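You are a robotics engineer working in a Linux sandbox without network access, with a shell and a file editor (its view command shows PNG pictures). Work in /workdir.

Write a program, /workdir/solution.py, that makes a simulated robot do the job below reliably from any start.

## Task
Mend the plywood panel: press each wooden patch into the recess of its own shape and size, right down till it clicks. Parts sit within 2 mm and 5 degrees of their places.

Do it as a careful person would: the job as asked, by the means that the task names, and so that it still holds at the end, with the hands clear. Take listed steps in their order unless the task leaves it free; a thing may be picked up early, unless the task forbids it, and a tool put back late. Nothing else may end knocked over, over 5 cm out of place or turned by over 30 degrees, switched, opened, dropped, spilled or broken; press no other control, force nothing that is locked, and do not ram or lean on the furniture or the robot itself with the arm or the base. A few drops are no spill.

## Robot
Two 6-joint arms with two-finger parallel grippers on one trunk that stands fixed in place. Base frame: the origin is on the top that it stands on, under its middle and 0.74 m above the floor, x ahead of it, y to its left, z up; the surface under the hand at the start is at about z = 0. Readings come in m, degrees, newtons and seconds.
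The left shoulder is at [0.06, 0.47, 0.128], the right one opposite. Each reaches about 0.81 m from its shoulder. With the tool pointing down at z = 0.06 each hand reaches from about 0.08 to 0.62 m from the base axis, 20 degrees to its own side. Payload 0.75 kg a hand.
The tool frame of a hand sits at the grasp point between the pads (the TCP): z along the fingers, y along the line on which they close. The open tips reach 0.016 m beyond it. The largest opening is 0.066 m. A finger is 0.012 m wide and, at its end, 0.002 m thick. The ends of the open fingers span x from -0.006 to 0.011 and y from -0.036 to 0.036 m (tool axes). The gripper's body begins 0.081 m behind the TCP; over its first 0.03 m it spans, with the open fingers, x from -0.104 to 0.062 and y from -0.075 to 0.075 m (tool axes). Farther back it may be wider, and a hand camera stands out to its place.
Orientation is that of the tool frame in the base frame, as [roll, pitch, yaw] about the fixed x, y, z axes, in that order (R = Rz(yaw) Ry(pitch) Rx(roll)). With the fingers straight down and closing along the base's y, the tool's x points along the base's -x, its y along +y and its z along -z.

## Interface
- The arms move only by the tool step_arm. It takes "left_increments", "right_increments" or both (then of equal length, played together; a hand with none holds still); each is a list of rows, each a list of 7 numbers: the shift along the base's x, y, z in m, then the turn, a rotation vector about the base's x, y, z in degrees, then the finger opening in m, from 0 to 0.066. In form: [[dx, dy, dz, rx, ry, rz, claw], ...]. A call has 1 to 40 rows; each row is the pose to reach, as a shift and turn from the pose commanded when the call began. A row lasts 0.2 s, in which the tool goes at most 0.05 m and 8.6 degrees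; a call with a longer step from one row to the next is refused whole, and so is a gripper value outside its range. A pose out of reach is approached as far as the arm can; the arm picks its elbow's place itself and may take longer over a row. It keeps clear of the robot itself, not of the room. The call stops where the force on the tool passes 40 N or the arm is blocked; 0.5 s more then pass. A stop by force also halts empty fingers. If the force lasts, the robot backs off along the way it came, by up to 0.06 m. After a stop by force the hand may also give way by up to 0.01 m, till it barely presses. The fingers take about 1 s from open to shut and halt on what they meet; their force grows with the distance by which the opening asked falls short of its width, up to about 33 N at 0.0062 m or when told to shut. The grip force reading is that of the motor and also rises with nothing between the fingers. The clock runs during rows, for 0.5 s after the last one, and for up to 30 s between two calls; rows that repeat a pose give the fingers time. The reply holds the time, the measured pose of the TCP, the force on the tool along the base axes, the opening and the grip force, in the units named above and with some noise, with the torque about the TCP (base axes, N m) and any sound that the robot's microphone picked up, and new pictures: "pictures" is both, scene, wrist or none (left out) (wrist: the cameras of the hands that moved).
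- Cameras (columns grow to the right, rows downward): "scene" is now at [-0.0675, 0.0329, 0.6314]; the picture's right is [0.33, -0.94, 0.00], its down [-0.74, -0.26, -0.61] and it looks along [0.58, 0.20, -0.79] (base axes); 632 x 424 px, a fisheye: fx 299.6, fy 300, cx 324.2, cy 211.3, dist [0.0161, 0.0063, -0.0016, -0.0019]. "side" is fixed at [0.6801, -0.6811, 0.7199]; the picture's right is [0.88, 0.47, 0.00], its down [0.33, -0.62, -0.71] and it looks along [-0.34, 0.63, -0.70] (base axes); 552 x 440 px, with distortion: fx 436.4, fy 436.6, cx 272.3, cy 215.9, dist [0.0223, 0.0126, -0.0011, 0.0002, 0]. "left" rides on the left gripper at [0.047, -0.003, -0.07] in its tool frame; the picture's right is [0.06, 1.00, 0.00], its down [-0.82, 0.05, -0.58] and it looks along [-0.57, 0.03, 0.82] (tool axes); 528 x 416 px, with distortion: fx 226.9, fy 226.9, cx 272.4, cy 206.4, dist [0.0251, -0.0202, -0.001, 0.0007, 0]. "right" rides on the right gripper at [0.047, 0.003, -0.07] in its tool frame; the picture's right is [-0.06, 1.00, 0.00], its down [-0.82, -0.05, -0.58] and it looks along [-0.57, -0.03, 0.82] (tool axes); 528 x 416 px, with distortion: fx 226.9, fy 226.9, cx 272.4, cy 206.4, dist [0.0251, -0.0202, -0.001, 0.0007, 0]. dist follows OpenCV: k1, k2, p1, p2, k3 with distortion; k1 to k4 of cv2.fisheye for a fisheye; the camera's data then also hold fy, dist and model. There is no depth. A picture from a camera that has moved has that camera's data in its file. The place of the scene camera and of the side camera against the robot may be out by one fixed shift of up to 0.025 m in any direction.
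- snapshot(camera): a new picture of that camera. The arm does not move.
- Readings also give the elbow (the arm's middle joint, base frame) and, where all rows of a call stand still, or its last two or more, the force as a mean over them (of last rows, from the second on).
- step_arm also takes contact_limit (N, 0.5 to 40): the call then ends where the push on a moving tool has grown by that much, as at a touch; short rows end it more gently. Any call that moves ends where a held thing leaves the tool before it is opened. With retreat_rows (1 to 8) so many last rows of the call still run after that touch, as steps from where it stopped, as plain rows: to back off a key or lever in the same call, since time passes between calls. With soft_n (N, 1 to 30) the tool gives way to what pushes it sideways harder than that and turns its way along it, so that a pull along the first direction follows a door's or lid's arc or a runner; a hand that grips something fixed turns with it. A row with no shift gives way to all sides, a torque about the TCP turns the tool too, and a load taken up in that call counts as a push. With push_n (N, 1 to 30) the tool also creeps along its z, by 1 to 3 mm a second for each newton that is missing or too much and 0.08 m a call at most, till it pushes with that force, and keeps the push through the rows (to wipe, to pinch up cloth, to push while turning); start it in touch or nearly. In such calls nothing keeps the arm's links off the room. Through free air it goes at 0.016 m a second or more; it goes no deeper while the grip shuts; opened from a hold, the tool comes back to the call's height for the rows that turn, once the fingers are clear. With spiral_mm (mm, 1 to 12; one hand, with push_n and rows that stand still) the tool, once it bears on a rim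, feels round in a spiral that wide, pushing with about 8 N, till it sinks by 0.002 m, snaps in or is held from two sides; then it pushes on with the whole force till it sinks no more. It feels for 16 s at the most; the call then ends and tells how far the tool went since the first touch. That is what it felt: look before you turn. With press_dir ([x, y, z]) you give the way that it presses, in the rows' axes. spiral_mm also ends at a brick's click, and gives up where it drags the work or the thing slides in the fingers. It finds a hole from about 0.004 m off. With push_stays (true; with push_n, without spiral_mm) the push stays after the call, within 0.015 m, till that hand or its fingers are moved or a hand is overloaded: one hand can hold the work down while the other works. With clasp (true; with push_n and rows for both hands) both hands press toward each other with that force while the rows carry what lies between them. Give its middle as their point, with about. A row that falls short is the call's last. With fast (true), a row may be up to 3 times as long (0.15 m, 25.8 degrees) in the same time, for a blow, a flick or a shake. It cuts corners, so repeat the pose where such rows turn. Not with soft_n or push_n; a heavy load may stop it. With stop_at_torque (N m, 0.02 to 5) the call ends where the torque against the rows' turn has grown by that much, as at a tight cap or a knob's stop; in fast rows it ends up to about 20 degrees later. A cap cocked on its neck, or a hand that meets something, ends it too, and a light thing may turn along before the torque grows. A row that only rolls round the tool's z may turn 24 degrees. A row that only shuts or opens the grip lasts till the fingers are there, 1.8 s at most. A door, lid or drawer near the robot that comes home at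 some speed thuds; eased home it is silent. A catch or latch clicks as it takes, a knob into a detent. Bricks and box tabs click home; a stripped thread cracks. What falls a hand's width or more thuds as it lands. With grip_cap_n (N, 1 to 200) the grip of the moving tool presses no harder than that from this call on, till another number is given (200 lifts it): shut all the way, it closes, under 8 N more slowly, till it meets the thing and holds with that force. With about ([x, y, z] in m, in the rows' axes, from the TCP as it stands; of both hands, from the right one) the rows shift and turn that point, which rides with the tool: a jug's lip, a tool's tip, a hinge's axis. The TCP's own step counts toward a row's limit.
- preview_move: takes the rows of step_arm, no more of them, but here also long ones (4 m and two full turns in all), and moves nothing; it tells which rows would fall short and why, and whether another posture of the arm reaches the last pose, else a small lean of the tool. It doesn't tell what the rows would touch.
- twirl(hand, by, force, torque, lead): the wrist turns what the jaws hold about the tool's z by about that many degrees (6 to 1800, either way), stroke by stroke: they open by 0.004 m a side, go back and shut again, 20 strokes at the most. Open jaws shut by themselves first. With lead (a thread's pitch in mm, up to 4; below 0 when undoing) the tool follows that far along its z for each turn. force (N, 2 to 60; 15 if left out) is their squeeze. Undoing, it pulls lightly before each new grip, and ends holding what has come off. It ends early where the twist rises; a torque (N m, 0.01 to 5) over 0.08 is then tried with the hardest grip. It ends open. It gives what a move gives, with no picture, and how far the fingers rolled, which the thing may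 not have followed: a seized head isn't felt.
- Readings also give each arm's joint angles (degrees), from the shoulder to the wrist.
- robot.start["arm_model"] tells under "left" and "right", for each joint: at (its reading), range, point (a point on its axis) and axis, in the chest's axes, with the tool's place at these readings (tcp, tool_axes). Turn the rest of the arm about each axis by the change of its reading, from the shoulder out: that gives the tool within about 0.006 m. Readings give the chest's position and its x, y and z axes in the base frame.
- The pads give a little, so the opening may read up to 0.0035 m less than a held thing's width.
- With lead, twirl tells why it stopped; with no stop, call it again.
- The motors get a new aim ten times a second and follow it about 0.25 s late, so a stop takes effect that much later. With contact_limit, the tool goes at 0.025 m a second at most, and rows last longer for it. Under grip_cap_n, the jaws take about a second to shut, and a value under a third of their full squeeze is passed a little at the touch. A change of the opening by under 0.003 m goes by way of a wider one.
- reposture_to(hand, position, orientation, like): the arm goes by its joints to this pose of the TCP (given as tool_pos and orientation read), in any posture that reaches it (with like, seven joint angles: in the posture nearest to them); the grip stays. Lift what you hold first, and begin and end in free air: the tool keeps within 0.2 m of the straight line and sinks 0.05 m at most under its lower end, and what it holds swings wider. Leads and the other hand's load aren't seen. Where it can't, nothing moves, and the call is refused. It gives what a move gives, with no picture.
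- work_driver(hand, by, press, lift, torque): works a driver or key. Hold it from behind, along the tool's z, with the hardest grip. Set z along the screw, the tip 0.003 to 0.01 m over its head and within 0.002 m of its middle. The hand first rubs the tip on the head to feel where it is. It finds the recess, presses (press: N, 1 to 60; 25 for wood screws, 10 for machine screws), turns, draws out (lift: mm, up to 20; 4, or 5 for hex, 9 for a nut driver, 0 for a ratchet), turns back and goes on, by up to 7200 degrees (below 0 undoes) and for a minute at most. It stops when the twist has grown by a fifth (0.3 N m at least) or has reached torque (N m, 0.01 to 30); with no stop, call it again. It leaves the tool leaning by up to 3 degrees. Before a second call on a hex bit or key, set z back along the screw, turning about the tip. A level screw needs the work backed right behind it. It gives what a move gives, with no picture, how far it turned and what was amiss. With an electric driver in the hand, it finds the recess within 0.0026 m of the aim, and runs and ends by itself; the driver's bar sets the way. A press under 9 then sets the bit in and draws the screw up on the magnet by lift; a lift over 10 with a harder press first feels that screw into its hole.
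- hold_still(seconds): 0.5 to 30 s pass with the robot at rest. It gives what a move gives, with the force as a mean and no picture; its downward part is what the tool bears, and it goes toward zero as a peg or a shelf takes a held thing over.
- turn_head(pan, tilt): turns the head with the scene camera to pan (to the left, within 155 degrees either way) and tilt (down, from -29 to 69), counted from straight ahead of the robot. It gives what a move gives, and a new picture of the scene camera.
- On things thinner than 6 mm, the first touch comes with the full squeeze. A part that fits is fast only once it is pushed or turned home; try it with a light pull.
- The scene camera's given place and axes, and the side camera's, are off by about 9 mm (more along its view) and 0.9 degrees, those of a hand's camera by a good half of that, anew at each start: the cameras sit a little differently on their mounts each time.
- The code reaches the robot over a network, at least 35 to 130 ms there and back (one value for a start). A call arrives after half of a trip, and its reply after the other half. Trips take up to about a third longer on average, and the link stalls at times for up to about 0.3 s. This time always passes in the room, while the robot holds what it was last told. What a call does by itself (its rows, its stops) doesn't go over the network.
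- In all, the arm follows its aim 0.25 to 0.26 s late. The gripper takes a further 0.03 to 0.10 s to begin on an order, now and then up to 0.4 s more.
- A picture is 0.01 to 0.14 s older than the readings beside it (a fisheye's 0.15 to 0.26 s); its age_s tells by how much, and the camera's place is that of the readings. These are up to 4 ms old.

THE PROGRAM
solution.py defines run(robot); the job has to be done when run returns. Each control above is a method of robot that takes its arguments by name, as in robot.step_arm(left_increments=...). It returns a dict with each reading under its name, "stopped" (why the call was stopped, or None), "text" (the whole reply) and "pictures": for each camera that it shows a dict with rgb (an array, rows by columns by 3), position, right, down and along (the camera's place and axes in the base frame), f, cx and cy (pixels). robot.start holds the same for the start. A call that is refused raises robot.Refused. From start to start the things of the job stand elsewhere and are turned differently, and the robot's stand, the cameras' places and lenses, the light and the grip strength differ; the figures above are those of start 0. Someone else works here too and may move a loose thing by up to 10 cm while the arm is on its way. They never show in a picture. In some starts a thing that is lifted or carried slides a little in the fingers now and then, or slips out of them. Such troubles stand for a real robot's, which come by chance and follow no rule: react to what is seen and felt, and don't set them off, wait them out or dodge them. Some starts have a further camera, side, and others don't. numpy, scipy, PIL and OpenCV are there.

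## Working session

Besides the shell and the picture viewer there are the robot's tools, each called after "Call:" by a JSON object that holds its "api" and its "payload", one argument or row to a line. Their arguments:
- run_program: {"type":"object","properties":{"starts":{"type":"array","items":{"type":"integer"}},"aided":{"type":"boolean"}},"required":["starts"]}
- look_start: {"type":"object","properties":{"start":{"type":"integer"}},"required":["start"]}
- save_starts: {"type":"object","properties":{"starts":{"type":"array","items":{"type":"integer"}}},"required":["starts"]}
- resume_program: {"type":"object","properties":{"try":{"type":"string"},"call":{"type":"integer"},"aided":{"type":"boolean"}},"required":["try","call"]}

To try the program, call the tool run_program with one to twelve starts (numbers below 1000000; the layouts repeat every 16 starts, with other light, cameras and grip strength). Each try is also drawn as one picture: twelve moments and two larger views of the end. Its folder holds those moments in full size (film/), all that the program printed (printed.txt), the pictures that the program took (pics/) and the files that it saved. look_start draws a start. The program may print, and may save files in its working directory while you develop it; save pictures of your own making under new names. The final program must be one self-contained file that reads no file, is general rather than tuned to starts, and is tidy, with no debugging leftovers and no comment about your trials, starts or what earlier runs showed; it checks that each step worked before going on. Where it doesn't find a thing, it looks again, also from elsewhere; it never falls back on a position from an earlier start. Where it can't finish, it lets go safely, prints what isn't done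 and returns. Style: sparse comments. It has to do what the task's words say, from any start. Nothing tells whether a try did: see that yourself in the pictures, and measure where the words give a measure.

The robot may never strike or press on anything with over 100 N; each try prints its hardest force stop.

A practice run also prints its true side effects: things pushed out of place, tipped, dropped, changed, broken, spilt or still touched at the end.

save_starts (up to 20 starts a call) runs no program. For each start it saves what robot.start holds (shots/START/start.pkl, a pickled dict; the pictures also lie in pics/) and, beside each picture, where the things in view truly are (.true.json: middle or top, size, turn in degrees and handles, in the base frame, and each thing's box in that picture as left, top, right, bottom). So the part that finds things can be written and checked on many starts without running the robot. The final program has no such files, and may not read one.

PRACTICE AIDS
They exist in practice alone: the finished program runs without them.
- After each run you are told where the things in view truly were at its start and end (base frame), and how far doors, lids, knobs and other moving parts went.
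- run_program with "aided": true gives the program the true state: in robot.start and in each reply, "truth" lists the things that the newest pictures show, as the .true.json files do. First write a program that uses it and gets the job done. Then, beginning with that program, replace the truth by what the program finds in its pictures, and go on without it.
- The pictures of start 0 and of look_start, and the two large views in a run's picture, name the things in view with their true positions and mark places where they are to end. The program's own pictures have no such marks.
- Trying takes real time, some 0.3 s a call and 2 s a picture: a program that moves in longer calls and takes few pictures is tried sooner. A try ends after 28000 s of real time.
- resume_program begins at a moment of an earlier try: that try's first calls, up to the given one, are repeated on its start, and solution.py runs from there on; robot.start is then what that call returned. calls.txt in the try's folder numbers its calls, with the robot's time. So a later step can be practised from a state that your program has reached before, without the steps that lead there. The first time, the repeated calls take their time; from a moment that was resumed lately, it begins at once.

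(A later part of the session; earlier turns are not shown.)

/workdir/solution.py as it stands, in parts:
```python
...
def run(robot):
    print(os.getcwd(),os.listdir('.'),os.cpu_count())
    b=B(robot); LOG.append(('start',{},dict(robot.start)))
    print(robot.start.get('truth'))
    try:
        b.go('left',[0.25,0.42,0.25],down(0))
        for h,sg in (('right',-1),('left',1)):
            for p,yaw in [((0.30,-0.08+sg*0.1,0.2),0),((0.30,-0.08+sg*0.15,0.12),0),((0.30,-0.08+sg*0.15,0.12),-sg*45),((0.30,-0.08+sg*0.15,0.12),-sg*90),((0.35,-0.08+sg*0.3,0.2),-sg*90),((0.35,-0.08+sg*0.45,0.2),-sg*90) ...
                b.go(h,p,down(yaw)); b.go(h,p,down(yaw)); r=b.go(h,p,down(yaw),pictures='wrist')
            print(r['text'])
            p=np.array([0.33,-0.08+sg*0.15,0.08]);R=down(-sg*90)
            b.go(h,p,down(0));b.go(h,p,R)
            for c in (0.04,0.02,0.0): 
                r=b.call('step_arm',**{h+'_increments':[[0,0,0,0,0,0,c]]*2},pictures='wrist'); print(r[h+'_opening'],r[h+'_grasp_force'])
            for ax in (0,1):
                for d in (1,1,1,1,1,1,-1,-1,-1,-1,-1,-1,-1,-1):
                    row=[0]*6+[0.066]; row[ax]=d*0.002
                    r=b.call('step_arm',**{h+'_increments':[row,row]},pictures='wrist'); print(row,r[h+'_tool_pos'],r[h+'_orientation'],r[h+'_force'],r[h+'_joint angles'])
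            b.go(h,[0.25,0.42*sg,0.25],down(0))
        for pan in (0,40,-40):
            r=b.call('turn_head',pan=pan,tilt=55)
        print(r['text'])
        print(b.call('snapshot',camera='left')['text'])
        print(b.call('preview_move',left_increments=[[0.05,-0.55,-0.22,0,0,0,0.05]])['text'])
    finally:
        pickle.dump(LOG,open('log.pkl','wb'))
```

```bash
cd /workdir; ls runs/003_start0; ls runs/003_start0/pics | head -5; cut -c1-200 runs/003_start0/printed.txt | head -100 | grep -v "^left_\|^right_"; head -5 runs/003_start0/calls.txt; df -h . | tail -1
```

```text
calls.txt
film
film.png
log.pkl
pics
printed.txt
solution.py
000_left.json
000_left.png
000_right.json
000_right.png
000_scene.json
/workdir/runs/003_start0 ['.link', 'solution.py', 'printed.txt', 'pics'] 2
[{'name': 'large boat patch', 'centre': [0.564, -0.307, 0.008], 'size': [0.096, 0.038, 0.015], 'yaw': -31.0, 'tilt': 0, 'foot_top_z': [0.0, 0.015]}, {'name': 'small round patch', 'centre': [0.23, -0.3
left 2.6 d [-119.   222.2   36.7] err [ 1.5 -1.5  3.2] [-0.4 -0.1 -0.1] [9.0, -3.5, 6.4] None
right 4.1 d [ 21.3 -99.6 -57.9] err [-0.9  1.6 -4.9] [-0.7  0.6  0.2] [10.8, 14.2, 4.7] None
right 5.1 d [ 0.9 -1.6  4.9] err [ 0.6 -0.5 -0.2] [ 0.   0.1 -0.2] [7.7, 11.4, 1.6] None
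right 6.0 d [-0.6  0.5  0.2] err [ 0.5 -0.6 -0.1] [ 0.   0.1 -0.2] [7.3, 8.0, -0.3] None
right 7.6 d [ -0.5 -49.4 -79.9] err [-2.1 -2.2  3. ] [ 0.3 -0.1  0.3] [10.6, 11.7, 1.8] None
right 8.5 d [ 2.1  2.2 -3. ] err [-1.3 -1.3  3.2] [ 0.6 -0.4  0.2] [3.1, 3.5, 1.0] None
right 9.5 d [ 1.3  1.3 -3.2] err [-1.2 -1.7  4. ] [ 0.3 -0.4 -0.2] [-10.0, -9.3, -4.5] None
right 11.7 d [ 1.2  1.7 -4. ] err [0.6 0.3 0.2] [ 0.1  0.7 -0.4] [-5.4, -6.1, -0.6] None
right 12.6 d [-0.6 -0.3 -0.2] err [2.1 0.8 0.2] [0.  0.  0.2] [2.8, 1.7, 3.4] None
right 13.6 d [-2.1 -0.8 -0.2] err [0.9 1.7 0. ] [0.  0.  0.2] [6.2, 5.3, 4.4] None
right 15.5 d [-0.9 -1.7  0. ] err [-0.3  1.3 -1.3] [ 0.3  0.6 -0.1] [-2.0, 0.0, -1.4] None
right 16.5 d [ 0.3 -1.3  1.3] err [ 0.4  0.1 -1.3] [-0.1  0.4 -0. ] [4.2, 3.1, -1.6] None
right 17.4 d [-0.4 -0.1  1.3] err [-0.1 -0.6 -1.9] [-0.2  0.4 -0. ] [9.5, 9.7, 1.9] None
right 19.4 d [  50.1 -149.4   81.9] err [ 0.2  1.6 -4.3] [ 0.3  0.7 -0.1] [-0.1, 0.2, -9.0] None
right 20.3 d [-0.2 -1.6  4.3] err [-0.1 -1.1  0.4] [-0.1  0.2 -0. ] [3.6, 0.8, -4.9] None
right 21.3 d [ 0.1  1.1 -0.4] err [-0.4 -0.5  1.5] [-0.  -0.2  0. ] [6.3, 0.9, -0.8] None
right 23.0 d [   0.4 -149.5   -1.5] err [-0.9  1.4  4.6] [ 0.9 -0.9  0.2] [-7.2, 3.2, -6.1] None
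right 24.0 d [ 0.9 -1.4 -4.6] err [-0.8 -0.2  3.8] [ 0.2 -0.6  0.2] [-7.7, 0.2, -1.6] None
right 24.9 d [ 0.8  0.2 -3.8] err [ 0.3 -0.7  1.2] [-0.  -0.2 -0.2] [-5.3, 0.0, 0.1] None
right 27.5 d [199.7 150.7 -51.2] err [-2.7 -2.8 -8.1] [-0.1  0.3 -0.5] [-22.9, -4.4, -7.0] None
right 28.5 d [2.7 2.8 8.1] err [ 0.3 -0.1  0.6] [-0.1  0.2  0.2] [-23.7, -4.7, -6.5] None
right 29.4 d [-0.3  0.1 -0.6] err [0.4 0.1 0.7] [-0.1  0.2  0.2] [-21.4, -4.6, -6.0] None
right 31.8 d [-150.4  149.9  -90.7] err [ 2.9 -0.7 -8.7] [-1.6  0.7  0.1] [15.1, 10.8, -1.8] None
right 32.7 d [-2.9  0.7  8.7] err [0.4 0.7 0.4] [-0.3 -0.2 -0.1] [14.1, 10.0, -1.8] None
right 33.7 d [-0.4 -0.7 -0.4] err [-1.1  1.4 -0.1] [ 0.   0.2 -0.1] [13.7, 10.4, -1.3] None
right 35.4 d [-98.9  98.6   0.1] err [ 0.1 -5.2  3.2] [-0.2 -0.5  0.1] [-3.6, -5.7, -6.3] None
right 36.4 d [-0.1  5.2 -3.2] err [ 0.6 -0.3  6.7] [ 0.5 -0.8  0.2] [-5.9, -9.4, -0.9] None
right 37.3 d [-0.6  0.3 -6.7] err [-1.4  1.4  2.9] [ 0.6 -0.  -0.1] [-6.2, -8.5, 1.6] None
right 40.5 d [ 1.4 -1.4 37.1] err [  0.1   0.5 -12.8] [-2.5  0.8  0.2] [-1.5, -3.6, -8.2] None
right 41.5 d [-0.1 -0.5 12.8] err [2.2 2.3 0.8] [ 0.   0.  -0.4] [9.1, 14.6, -0.3] None
right 42.4 d [-2.2 -2.3 -0.8] err [ 0.6 -0.4  0.1] [ 0.1 -0.2  0. ] [12.1, 15.1, 1.2] None
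right 45.5 d [-0.6  0.4 -0.1] err [-1.9 -0.8  8.7] [-2.2 -1.3  0.3] [-8.1, -13.8, -3.6] None
right 46.5 d [ 1.9  0.8 -8.7] err [0.4 2.3 3.2] [ 0.4 -0.4 -0.3] [2.4, 5.6, 5.6] None
right 47.5 d [-0.4 -2.3 -3.2] err [0.7 0.6 1.6] [ 0.3 -0.2  0.1] [0.4, 1.0, 4.6] None
time_s: 47.5
right joints allow a turn about the tool's z of: [30.0, -320.0]
chest position: [-0.0001, 0.0, 0.128]
chest axes: [[1.0, 0.0, 0.0], [0.0, 1.0, 0.0], [0.0, 0.0, 1.0]]
head pan, tilt: [19.5, 52.2]
right 50.6 d [  29.3 -100.6  -21.6] err [-2.  -0.6 -9.4] [-1.4  2.  -0.2] [12.6, 11.0, -1.6] None
right 53.8 d [2.  0.6 9.4] err [-1.4 -2.1 -2.7] [0.2 3.1 0.1] [-3.8, -2.0, -7.5] None
0.04 0.1
0.0199 0.0
0.0 25.7
[0.002, 0, 0, 0, 0, 0, 0.066] [0.3306, -0.2325, 0.079] [177.0, 0.5, -89.8] [-1.4, 0.0, -3.8] [40.0, 8.0, 0.0, 109.5, 2.5, 64.6, -51.3]
[0.002, 0, 0, 0, 0, 0, 0.066] [0.3315, -0.2326, 0.0795] [177.1, 0.6, -89.8] [-5.1, -2.7, -5.2] [39.9, 8.0, 0.0, 109.3, 2.5, 64.6, -51.5]
[0.002, 0, 0, 0, 0, 0, 0.066] [0.3347, -0.2316, 0.0822] [177.5, 0.9, -89.8] [-8.0, -4.9, -5.2] [39.7, 8.0, 0.0, 108.8, 2.5, 64.7, -51.7]
[0.002, 0, 0, 0, 0, 0, 0.066] [0.3368, -0.231, 0.0841] [177.7, 1.1, -89.8] [-9.2, -6.2, -4.8] [39.6, 8.0, 0.0, 108.4, 2.5, 64.8, -51.8]
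[0.002, 0, 0, 0, 0, 0, 0.066] [0.3389, -0.2322, 0.0847] [177.8, 1.2, -89.9] [-9.0, -7.4, -4.0] [39.2, 8.0, 0.0, 108.2, 2.5, 64.9, -52.1]
[0.002, 0, 0, 0, 0, 0, 0.066] [0.3413, -0.2313, 0.0867] [178.1, 1.4, -89.9] [-11.5, -8.3, -1.6] [39.1, 8.1, 0.0, 107.7, 2.5, 64.9, -52.2]
[-0.002, 0, 0, 0, 0, 0, 0.066] [0.3414, -0.2313, 0.0868] [178.1, 1.4, -89.9] [-2.5, -1.8, 0.1] [39.1, 8.1, 0.0, 107.7, 2.5, 64.9, -52.2]
[-0.002, 0, 0, 0, 0, 0, 0.066] [0.3404, -0.2306, 0.0866] [178.0, 1.4, -89.8] [7.0, 5.5, 2.8] [39.2, 8.1, 0.0, 107.8, 2.5, 64.9, -52.1]
[-0.002, 0, 0, 0, 0, 0, 0.066] [0.339, -0.2303, 0.0859] [177.9, 1.3, -89.8] [8.3, 5.5, 1.4] [39.4, 8.1, 0.0, 107.9, 2.5, 64.9, -52.0]
[-0.002, 0, 0, 0, 0, 0, 0.066] [0.3361, -0.2317, 0.0833] [177.5, 0.9, -89.8] [10.6, 7.9, 1.2] [39.5, 8.0, 0.0, 108.5, 2.5, 64.9, -51.9]
[-0.002, 0, 0, 0, 0, 0, 0.066] [0.3337, -0.2322, 0.0816] [177.2, 0.7, -89.8] [11.6, 8.9, 0.6] [39.7, 8.0, 0.0, 108.9, 2.5, 64.8, -51.7]
[-0.002, 0, 0, 0, 0, 0, 0.066] [0.3311, -0.2324, 0.0797] [177.1, 0.6, -89.8] [12.1, 9.1, -2.1] [40.0, 7.9, 0.0, 109.4, 2.5, 64.6, -51.5]
[-0.002, 0, 0, 0, 0, 0, 0.066] [0.3297, -0.2324, 0.0795] [177.1, 0.6, -89.8] [12.7, 10.3, -0.9] [40.1, 7.7, 0.0, 109.7, 2.5, 64.4, -51.3]
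[-0.002, 0, 0, 0, 0, 0, 0.066] [0.327, -0.2319, 0.0796] [177.1, 0.6, -89.8] [13.1, 9.6, -1.3] [40.4, 7.4, 0.0, 110.1, 2.5, 64.3, -50.9]
[0, 0.002, 0, 0, 0, 0, 0.066] [0.3257, -0.2307, 0.0797] [177.1, 0.6, -89.8] [6.5, 4.5, -2.9] [40.7, 7.4, 0.0, 110.1, 2.5, 64.3, -50.6]
[0, 0.002, 0, 0, 0, 0, 0.066] [0.325, -0.2299, 0.0801] [177.2, 0.6, -89.8] [-0.4, -1.1, -4.3] [40.9, 7.4, 0.0, 110.1, 2.5, 64.3, -50.4]
[0, 0.002, 0, 0, 0, 0, 0.066] [0.3248, -0.2275, 0.0811] [177.3, 0.8, -89.8] [-4.6, -5.3, -5.8] [41.2, 7.4, 0.0, 109.9, 2.5, 64.3, -50.2]
[0, 0.002, 0, 0, 0, 0, 0.066] [0.3249, -0.2254, 0.0825] [177.5, 0.9, -89.8] [-6.4, -7.1, -5.4] [41.4, 7.4, 0.0, 109.6, 2.6, 64.4, -50.0]
[0, 0.002, 0, 0, 0, 0, 0.066] [0.326, -0.2233, 0.0847] [177.8, 1.1, -89.8] [-7.7, -8.4, -4.0] [41.6, 7.4, 0.0, 109.1, 2.6, 64.5, -49.8]
[0, 0.002, 0, 0, 0, 0, 0.066] [0.3255, -0.2219, 0.085] [177.8, 1.2, -89.8] [-8.2, -8.4, -4.0] [41.8, 7.4, 0.0, 109.0, 2.6, 64.5, -49.6]
[0, -0.002, 0, 0, 0, 0, 0.066] [0.3256, -0.2218, 0.0851] [177.8, 1.2, -89.8] [-3.0, -2.4, -2.2] [41.8, 7.4, 0.0, 109.0, 2.6, 64.5, -49.6]
[0, -0.002, 0, 0, 0, 0, 0.066] [0.3262, -0.2226, 0.0852] [177.8, 1.2, -89.8] [3.9, 4.8, 1.5] [41.6, 7.4, 0.0, 109.0, 2.6, 64.5, -49.7]
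[0, -0.002, 0, 0, 0, 0, 0.066] [0.3271, -0.2247, 0.0842] [177.7, 1.1, -89.8] [7.0, 7.7, 2.0] [41.3, 7.4, 0.0, 109.2, 2.6, 64.5, -50.1]
[0, -0.002, 0, 0, 0, 0, 0.066] [0.3272, -0.2266, 0.0837] [177.6, 1.0, -89.9] [7.9, 8.1, 1.9] [41.1, 7.4, 0.0, 109.3, 2.6, 64.5, -50.3]
[0, -0.002, 0, 0, 0, 0, 0.066] [0.3275, -0.2284, 0.0828] [177.5, 0.9, -89.9] [8.9, 8.7, 1.1] [40.8, 7.4, 0.0, 109.5, 2.6, 64.5, -50.5]
[0, -0.002, 0, 0, 0, 0, 0.066] [0.3272, -0.2305, 0.0813] [177.3, 0.8, -89.9] [10.5, 9.1, 1.1] [40.6, 7.3, 0.0, 109.9, 2.6, 64.4, -50.7]
[0, -0.002, 0, 0, 0, 0, 0.066] [0.327, -0.2317, 0.0809] [177.2, 0.7, -90.0] [11.0, 9.4, 0.1] [40.4, 7.3, 0.0, 110.0, 2.6, 64.4, -50.8]
[0, -0.002, 0, 0, 0, 0, 0.066] [0.3273, -0.2334, 0.0801] [177.1, 0.6, -90.0] [12.1, 11.2, -0.9] [40.2, 7.3, 0.0, 110.2, 2.6, 64.4, -51.0]
right 87.9 d [ -77.3 -186.6  169.9] err [0.5 0.5 0.6] [-1.8  0.5  0.7] [1.8, 1.8, -9.0] None
left 91.4 d [  51.6 -399.7  -53.7] err [ 4.3  2.3 -3.6] [ 0.5 -0.3  0.1] [-12.4, 23.7, -11.7] None
left 92.4 d [-4.3 -2.3  3.6] err [ 0.3 -0.9 -0.3] [ 0.3 -0.3  0.1] [5.5, -8.2, 6.0] None
left 93.3 d [-0.3  0.9  0.3] err [-1.7 -2.6 -1.6] [0.  0.2 0. ] [0.8, -0.9, 1.0] None
left 94.9 d [  1.7  52.6 -78.4] err [-2.8  1.6 -9.4] [ 1.1  0.9 -0. ] [9.7, -18.0, 0.9] None
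left 95.9 d [ 2.8 -1.6  9.4] err [-0.8  1.9 -4. ] [ 0.3  0.3 -0. ] [2.3, -4.5, -5.2] None
left 96.8 d [ 0.8 -1.9  4. ] err [ 0.4  1.8 -0.8] [ 0.1 -0.   0. ] [2.7, -2.9, -5.5] None
left 98.8 d [-0.4 -1.8  0.8] err [-0.2 -1.2  7.8] [-1.2  1.8  0. ] [-2.3, 1.6, -4.5] None
left 99.7 d [ 0.2  1.2 -7.8] err [ 2.1 -1.   6.7] [-0.6 -0.1 -0.1] [7.4, -10.6, 4.0] None
left 100.7 d [-2.1  1.  -6.7] err [-0.5 -1.3  1.7] [-0.4 -0.3 -0.1] [6.0, -8.2, 5.2] None
1 2.6 s step_arm
2 4.1 s step_arm
3 5.1 s step_arm
4 6.0 s step_arm
5 7.6 s step_arm
/dev/vda        252G  1.5G   80G   2% /
```

```bash
cd /workdir; mkdir -p dev; cat > dev/util.py <<'E'
import pickle,numpy as np,cv2
from PIL import Image
def load(run):
    return pickle.load(open(f'/workdir/runs/{run}/log.pkl','rb'))
def sheet(ims,path,cols=3,scale=1,labels=None):
    ims=[cv2.resize(np.ascontiguousarray(i),None,fx=scale,fy=scale,interpolation=cv2.INTER_CUBIC if scale>1 else cv2.INTER_AREA) for i in ims]
    h=max(i.shape[0] for i in ims);w=max(i.shape[1] for i in ims)
    rows=(len(ims)+cols-1)//cols
    W=np.zeros((rows*h,cols*w,3),np.uint8)
    for k,i in enumerate(ims):
        if i.ndim==2: i=np.dstack([i]*3)
        i=np.ascontiguousarray(i.astype(np.uint8))
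        if labels: cv2.putText(i,str(labels[k]),(4,14),0,0.45,(0,255,255),1)
        W[k//cols*h:k//cols*h+i.shape[0],k%cols*w:k%cols*w+i.shape[1]]=i
    Image.fromarray(W).save('/workdir/pics/'+path)
E
cd dev; python3 -c "
from util import *
L=load('003_start0')
P=[(i,c,p) for i,(n,k,r) in enumerate(L) for c,p in r.get('pictures',{}).items()]
sel=[p for p in P if p[1]=='right'][1:15]
sel=sel[:2]+sel[3:11]+sel[12:]
sheet([p[2]['rgb'] for p in sel],'a.png',4,0.85,[p[0] for p in sel])
print(L[3][2].keys()); print(L[-2][2].keys(),L[-1][2].keys())
"
```

```text
dict_keys(['stopped', 'text', 'time_s', 'left_tool_pos', 'left_orientation', 'left_force', 'left_ft_torque', 'left_opening', 'left_grasp_force', 'left_joint angles', 'left_elbow', 'right_tool_pos', 'right_orientation', 'right_force', 'right_ft_torque', 'right_opening', 'right_grasp_force', 'right_joint angles', 'right_elbow', "right joints allow a turn about the tool's z of", 'chest position', 'chest axes', 'head pan, tilt', 'truth', 'pictures'])
dict_keys(['stopped', 'text', 'taken', 'truth', 'pictures']) dict_keys(['stopped', 'text', 'left hand would fall short', 'truth', 'pictures'])
```

View /workdir/pics/a.png

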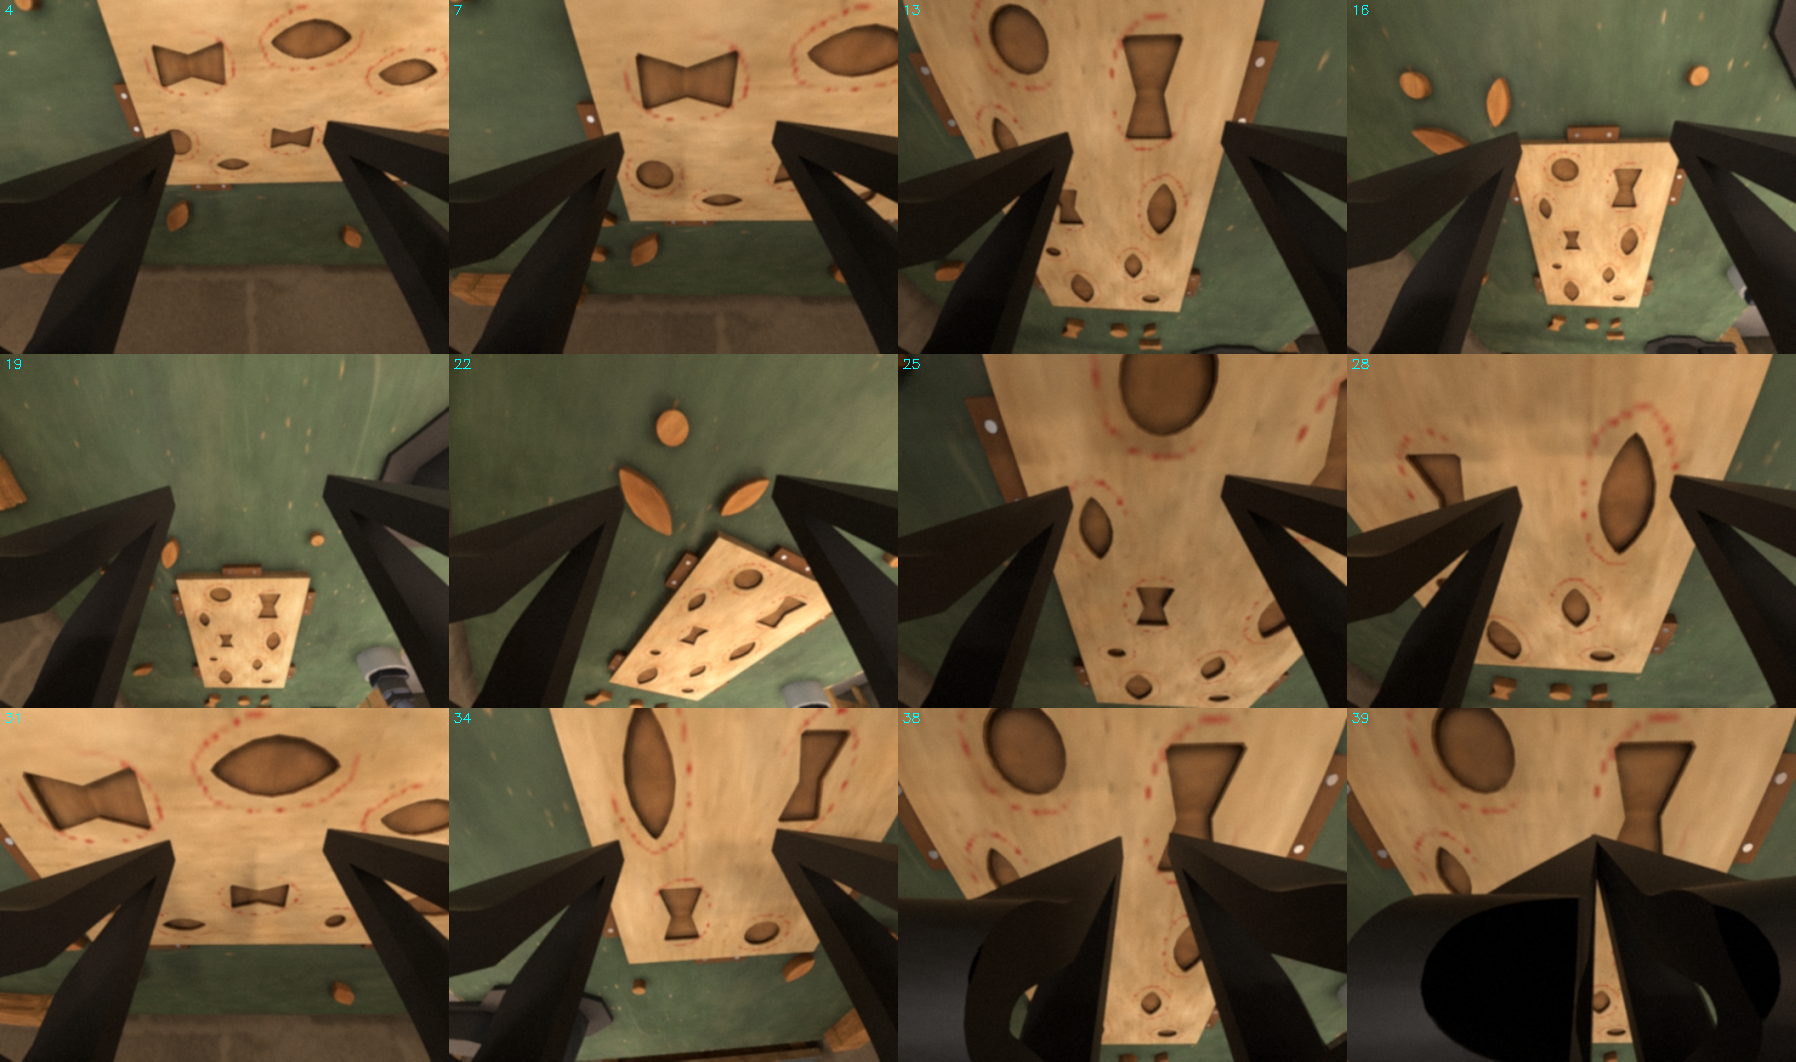

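```bash
cd /workdir/dev; cat > geo0.py <<'E'
import numpy as np,cv2
from scipy.spatial.transform import Rotation as Rot
from scipy import ndimage as ndi
class Cam:
    def __init__(s,pic):
        s.rgb=pic['rgb']; s.p=np.array(pic['position'],float)
        s.R=Rot.from_matrix(np.array([pic['right'],pic['down'],pic['along']]).T).as_matrix()
        s.f=np.array([pic['f'],pic.get('fy',pic['f'])]); s.c=np.array([pic['cx'],pic['cy']]); s.k=np.array(pic['dist']); s.fish=pic['model']=='fisheye'
        s.K=np.array([[s.f[0],0,s.c[0]],[0,s.f[1],s.c[1]],[0,0,1]])
    def pix(s,X):
        z=np.maximum(X[...,2],1e-4); x=X[...,0]/z; y=X[...,1]/z; r2=x*x+y*y; k=s.k
        if s.fish:
            r=np.sqrt(r2)+1e-12; t=np.arctan(r); t2=t*t
            g=t*(1+t2*(k[0]+t2*(k[1]+t2*(k[2]+t2*k[3]))))/r; u,v=x*g,y*g
        else:
            q=np.minimum(r2,2.6); g=1+q*(k[0]+q*(k[1]+q*k[4]))
            u=x*g+2*k[2]*x*y+k[3]*(r2+2*x*x); v=y*g+k[2]*(r2+2*y*y)+2*k[3]*x*y
        return np.stack([u,v],-1)*s.f+s.c
    def proj(s,X): return s.pix((X-s.p)@s.R)
    def rays(s,px):
        px=np.asarray(px,float).reshape(-1,1,2)
        n=(cv2.fisheye.undistortPoints(px,s.K,s.k) if s.fish else cv2.undistortPointsIter(px,s.K,s.k,None,None,(3,30,1e-8))).reshape(-1,2)
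        return np.c_[n,np.ones(len(n))]
    def plane(s,px,z):
        d=s.rays(px)@s.R.T; return s.p+d*((z-s.p[2])/d[:,2:3])
    def top(s,z,x0,x1,y0,y1,res):
        X,Y=np.meshgrid(np.arange(x0,x1,res),np.arange(y0,y1,res),indexing='ij')
        uv=s.proj(np.stack([X,Y,np.full_like(X,z)],-1)).astype(np.float32)
        return cv2.remap(s.rgb,uv[...,0],uv[...,1],cv2.INTER_CUBIC)
E
python3 -c "
from util import *;from geo0 import *
L=load('003_start0')
c=Cam(L[-5][2]['pictures']['scene'])
ims=[c.top(0.018,0.15,0.55,-0.4,0.25,0.001)]
for i,h in((4,'right'),(16,'right'),(13,'right'),(34,'right'),(0,'left')):
    ims.append(Cam(L[i][2]['pictures'][h]).top(0.018,0.15,0.55,-0.4,0.25,0.001))
for im in ims: cv2.rectangle(im,(90,80),(550,320),(0,255,255),1)
sheet(ims,'a.png',2)
"
```

```text
(no output)
```

View /workdir/pics/a.png

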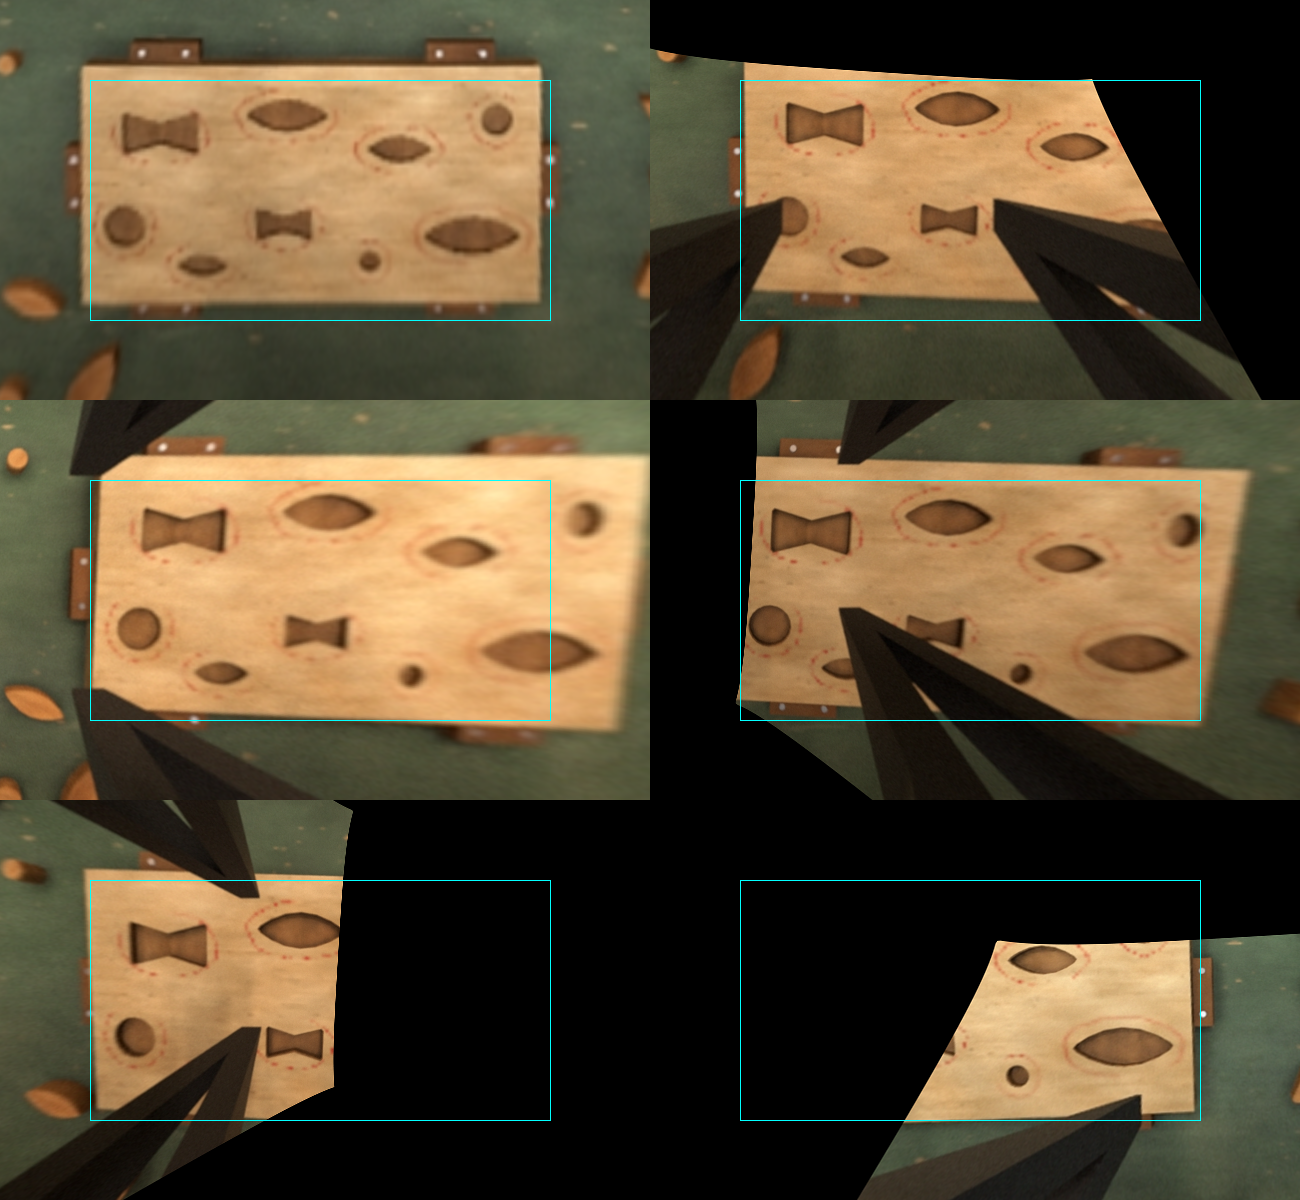

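```bash
cd /workdir/dev; cat > ba0.py <<'E'
from util import *;from geo0 import *
from scipy.spatial import cKDTree
from scipy.optimize import least_squares
import sys
def outline(kind,L,W,e=0.55,n=None):
    if kind=='round':
        t=np.linspace(0,2*np.pi,48,endpoint=False); return np.c_[np.cos(t)*L/2,np.sin(t)*W/2]
    if kind=='boat':
        r=(L*L+W*W)/(4*W); a=np.arcsin(L/2/r); t=np.linspace(a,-a,25)[:-1]
        h=np.c_[r*np.sin(t),r*np.cos(t)-r+W/2]; return np.r_[h,-h]
    if kind=='fly':
        h=np.array([[L/2,-W/2],[L/2,W/2],[0,e*W/2]]); return np.r_[h,-h]
    h=np.array([[L/2,-W/2],[L/2,W/2]]); return np.r_[h,-h]
def sample(P,m):
    Q=np.roll(P,-1,0); t=(np.arange(m)+.5)/m
    if m>3: t=0.08+0.84*t
    X=(P[:,None]+(Q-P)[:,None]*t[None,:,None]).reshape(-1,2); d=Q-P; N=np.c_[d[:,1],-d[:,0]]; N/=np.linalg.norm(N,axis=1)[:,None]
    return X,np.repeat(N,m,0)
KINDS=['fly','boat','boat','round','round','boat','fly','round','boat']
M0=np.array([[-.05,-.15,90,.075,.041,.55],[-.069,-.024,90,.08,.033,0],[-.035,.088,90,.064,.027,0],[-.065,.185,90,.031,.031,0],[.043,-.188,90,.041,.041,0],[.082,-.11,90,.049,.022,0],[.041,-.028,90,.055,.031,.55],[.078,.058,90,.021,.021,0],[.052,.16,90,.097,.039,0]])
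def model(M,c=(0.35,-0.08)):
    X,N=sample(outline('rect',.24,.46),60); Xs=[X];Ns=[N];ids=[np.full(len(X),-1)]
    for i,(k,m) in enumerate(zip(KINDS,M)):
        X,N=sample(outline(k,m[3],m[4],m[5]),8 if k=='fly' else 1); a=np.radians(m[2]); R=np.array([[np.cos(a),np.sin(a)],[-np.sin(a),np.cos(a)]])
        Xs.append(X@R+m[:2]);Ns.append(-N@R);ids.append(np.full(len(X),i))
    X=np.vstack(Xs)+c;N=np.vstack(Ns)
    return np.c_[X,np.full(len(X),.018)],np.c_[N,np.zeros(len(N))],np.concatenate(ids)
def edges(c,X,N,rng):
    uv=c.proj(X); T=np.c_[-N[:,1],N[:,0],N[:,2]]; t=c.proj(X+1e-4*T)-uv; n=np.c_[t[:,1],-t[:,0]]; n/=np.linalg.norm(n,axis=1)[:,None]+1e-12
    n*=np.sign(np.sum(n*(c.proj(X+1e-4*N)-uv),1))[:,None]
    H,W=c.rgb.shape[:2]; ok=((X-c.p)@c.R[:,2]>0.02)&(uv[:,0]>5)&(uv[:,0]<W-6)&(uv[:,1]>5)&(uv[:,1]<H-6)
    s=np.arange(-rng-4,rng+4.01,.5); g=(uv[:,None]+n[:,None]*s[None,:,None]).astype(np.float32)
    P=cv2.remap(cv2.GaussianBlur(c.rgb.astype(np.float32),(0,0),.6),g[...,0],g[...,1],cv2.INTER_CUBIC,borderMode=cv2.BORDER_REPLICATE)
    F=cv2.remap(c.finger,g[...,0],g[...,1],cv2.INTER_NEAREST,borderValue=1)
    I=P[...,1]; D=np.zeros_like(I); D[:,1:-1]=I[:,:-2]-I[:,2:]
    S=D.copy(); S[:,:8]=0;S[:,-8:]=0; S[:,6:]*=(I[:,:-6]>110); S[F>0]=0
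    j=np.clip(S.argmax(1),1,len(s)-2); i=np.arange(len(j)); a,b,d=D[i,j-1],D[i,j],D[i,j+1]
    ok&=(S[i,j]>6)&(b>=a)&(b>=d)
    o=s[j]+.25*(a-d)/np.minimum(a-2*b+d,-1e-6)
    return ok,uv+n*o[:,None],n
def fit(c,X,N,rngs):
    for rng in rngs:
        ok,e,n=edges(c,X,N,rng); R0,p0=c.R,c.p
        if ok.sum()<20: return 0,9
        def res(v): return np.sum((c.pix((X[ok]-p0-v[:3])@(Rot.from_rotvec(v[3:6]).as_matrix()@R0))-e[ok])*n[ok],1)
        r=least_squares(res,np.zeros(6),loss='cauchy',f_scale=rng/6,x_scale=.01,max_nfev=8)
        c.p=p0+r.x[:3]; c.R=Rot.from_rotvec(r.x[3:6]).as_matrix()@R0
    return (abs(r.fun)<1).sum(),np.median(abs(r.fun))
def prep(pic):
    c=Cam(pic); f=cv2.GaussianBlur(c.rgb.astype(np.float32),(0,0),1)
    m=((f.max(2)<62)&(abs(f[...,1]-f[...,0]+3)<6)).astype(np.uint8); m=cv2.morphologyEx(m,cv2.MORPH_OPEN,np.ones((5,5)))
    c.finger=cv2.dilate(m,np.ones((13,13))); return c
if __name__=='__main__':
    L=load('003_start0'); X,N,ids=model(M0); cams=[]
    for h in ('right','left'):
        prev=None
        for i,(n,k,r) in enumerate(L):
            if h not in r.get('pictures',{}) or n=='snapshot': continue
            c=prep(r['pictures'][h]); R0,p0=c.R,c.p; best=(0,)
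            for w in ([prev] if prev is not None else [])+[np.r_[0,0,0,np.radians([a,b,0])] for a in (0,-4,4) for b in(0,-4,4)]:
                c.R=Rot.from_rotvec(w[3:]).as_matrix()@R0;c.p=p0+w[:3]
                q=fit(c,X,N,[25,20,12,6,3,3])
                if q[0]>best[0]: best=(q[0],q[1],c.R,c.p)
                if q[1]<.35 and q[0]>120: break
            if best[0]<60: print(i,'fail');continue
            c.R,c.p=best[2:]; prev=np.r_[c.p-p0,Rot.from_matrix(c.R@R0.T).as_rotvec()]
            if i<42 or 70<i<105: print(h,i,best[0],round(best[1],2),np.round(prev[:3]*1e3,1),np.round(np.degrees(prev[3:]),2))
            cams.append((h,i,c))
    pickle.dump([(h,i,c.R,c.p) for h,i,c in cams],open('cams.pkl','wb'))
E
time python3 ba0.py
```

```text
right 0 481 0.25 [  7.    0.3 -11.9] [-0.79 -3.81  0.23]
right 4 326 0.27 [10.9 -1.3 -9.8] [-1.47 -3.25  1.29]
right 7 197 0.39 [10.4 -1.9 -8.5] [-1.84 -3.    2.05]
right 10 379 0.31 [14.8  5.2 -6.7] [-1.28 -2.63  2.23]
right 13 448 0.31 [10.5 13.7 -6.4] [-1.24 -2.74  2.29]
right 16 640 0.23 [11.7 11.2 -5.9] [-2.58 -1.91  1.52]
right 19 662 0.24 [10.5 10.7 -5.4] [-3.31 -0.38  1.53]
right 22 583 0.31 [ 1.1 17.3 -6.1] [-2.88 -1.82  1.18]
right 25 326 0.3 [ 8.7 14.8 -7.9] [-1.37 -2.75  2.59]
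right 28 273 0.26 [ 8.3 14.9 -6.8] [-0.78 -3.06  2.61]
right 31 276 0.33 [  8.8  -3.2 -10. ] [-0.82 -3.28  2.29]
right 34 205 0.49 [-9.8 -2.7 -8.9] [-1.03 -3.43  2.12]
right 37 348 0.32 [ 9.7 14.2 -7.6] [-1.36 -2.56  2.59]
right 38 260 0.37 [10.1 14.3 -7.7] [-1.41 -2.46  2.63]
right 39 162 0.46 [10.8 12.5 -7.3] [-1.37 -2.29  2.71]
right 40 435 0.31 [ 9.6 14.4 -7.3] [-1.38 -2.61  2.55]
right 41 440 0.3 [ 9.5 14.3 -7.6] [-1.38 -2.62  2.55]
left 0 190 0.19 [ 0.4  3.4 -3.3] [ 1.29 -1.97 -1.36]
left 71 365 0.23 [-2.4  0.8 -3.1] [ 0.47 -2.56 -0.61]
left 74 237 0.21 [-2.4  1.1 -2.6] [ 0.99 -2.49 -1.76]
left 77 403 0.17 [3.4 1.3 0.2] [ 0.91 -2.16 -1.68]
left 80 481 0.28 [ 5.4 -2.8 -0.8] [ 0.82 -2.87 -1.73]
left 83 644 0.25 [ 6.2 -2.5  0.5] [ 1.85 -2.55 -1.33]
left 86 666 0.2 [ 6.6 -1.3  1.2] [ 2.62 -1.73 -1.45]
left 89 581 0.21 [ 3.3 -6.7  2.6] [ 2.34 -2.32 -0.55]
left 92 411 0.28 [ 3.9 -3.1  0.4] [ 1.38 -2.8  -1.69]
left 95 240 0.35 [ 3.7 -1.7 -1.3] [ 0.45 -3.05 -1.51]
left 98 223 0.32 [-4.   1.2 -4.3] [ 0.59 -2.96 -1.2 ]
left 101 248 0.29 [-6.  -6.4 -0.2] [ 0.11 -2.46 -1.04]
left 104 361 0.32 [ 4.5 -2.9 -1.2] [ 1.   -2.95 -1.8 ]
real	0m10.962s
user	0m9.436s
sys	0m1.338s
```

```bash
cd /workdir/dev; cat > ba1.py <<'E'
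from ba0 import *
L=load('003_start0'); C=pickle.load(open('cams.pkl','rb'))
cams=[]
for h,i,R,p in C:
    c=prep(L[i][2]['pictures'][h]);c.R=R;c.p=p;cams.append((h,i,c))
use=[c for h,i,c in cams if (0<i<38 or 70<i<105)]
M=M0.copy(); sc=np.array([1e-3,1e-3,1,1e-3,1e-3,.01]); bias=0
for it in range(4):
    X,N,ids=model(M); E=[edges(c,X,N,3) for c in use]
    def res(v):
        X,_,_=model(M+v[:54].reshape(9,6)*sc); out=[]
        for k,(c,(ok,e,n)) in enumerate(zip(use,E)):
            w=v[55+6*k:61+6*k]*1e-3
            out.append(np.sum((c.pix((X[ok]-c.p-w[:3])@(Rot.from_rotvec(w[3:]).as_matrix()@c.R))-e[ok])*n[ok],1)+v[54])
        return np.concatenate(out+[v[:54]*.1])
    v=np.zeros(55+6*len(use))
    for _ in range(3):
        r=res(v); J=np.array([(res(v+1e-3*e)-r)/1e-3 for e in np.eye(len(v))]).T
        w=1/(1+(r/.3)**2); v=v-np.linalg.solve(J.T@(J*w[:,None]),J.T@(w*r))
    M=M+v[:54].reshape(9,6)*sc
    for k,c in enumerate(use):
        w=v[55+6*k:61+6*k]*1e-3; c.p=c.p+w[:3]; c.R=Rot.from_rotvec(w[3:]).as_matrix()@c.R
    print(np.median(abs(res(v))),v[54])
np.set_printoptions(suppress=True); print(np.round(M*[1e3,1e3,1,1e3,1e3,1],2))
X,N,ids=model(M)
for h,i,c in cams: fit(c,X,N,[3,2,2])
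pickle.dump([(h,i,c.R,c.p) for h,i,c in cams],open('cams2.pkl','wb')); np.save('M.npy',M)
ims=[]
for j,m in enumerate(M):
    x,y=m[0]+.35,m[1]-.08
    def score(c):
        ok,_,_=edges(c,X,N,2); return ok[ids==j].mean()**2/np.linalg.norm(c.p-[x,y,.018])
    c=max(use,key=score); im=c.top(.018,x-.026,x+.026,y-.055,y+.055,.0002)
    for q in X[ids==j]: cv2.circle(im,(int(round((q[1]-y+.055)/.0002)),int(round((q[0]-x+.026)/.0002))),1,(0,255,255),-1)
    ims.append(im)
sheet(ims,'a.png',3)
E
time python3 ba1.py
```

```text
0.37481524112822523 0.39153052306355046
0.1324382334040612 0.4019182658375638
0.1290099973917061 0.40473703061966504
0.12636948689046806 0.4057663649998074
[[ -51.99 -152.03   90.02   76.35   44.23    0.51]
 [ -70.01  -25.04   90.01   83.3    33.71    0.  ]
 [ -36.02   87.88   90.07   67.07   27.89    0.  ]
 [ -66.05  185.9    89.82   32.47   32.36    0.  ]
 [  41.98 -187.94   91.94   42.25   42.17    0.  ]
 [  81.96 -110.06   90.06   51.75   22.79    0.  ]
 [  40.01  -28.06   90.     56.37   34.06    0.52]
 [  78.04   57.89   88.28   22.25   22.19    0.  ]
 [  52.07  162.01   89.89  101.02   39.71    0.  ]]
real	0m12.633s
user	0m13.568s
sys	0m0.250s
```

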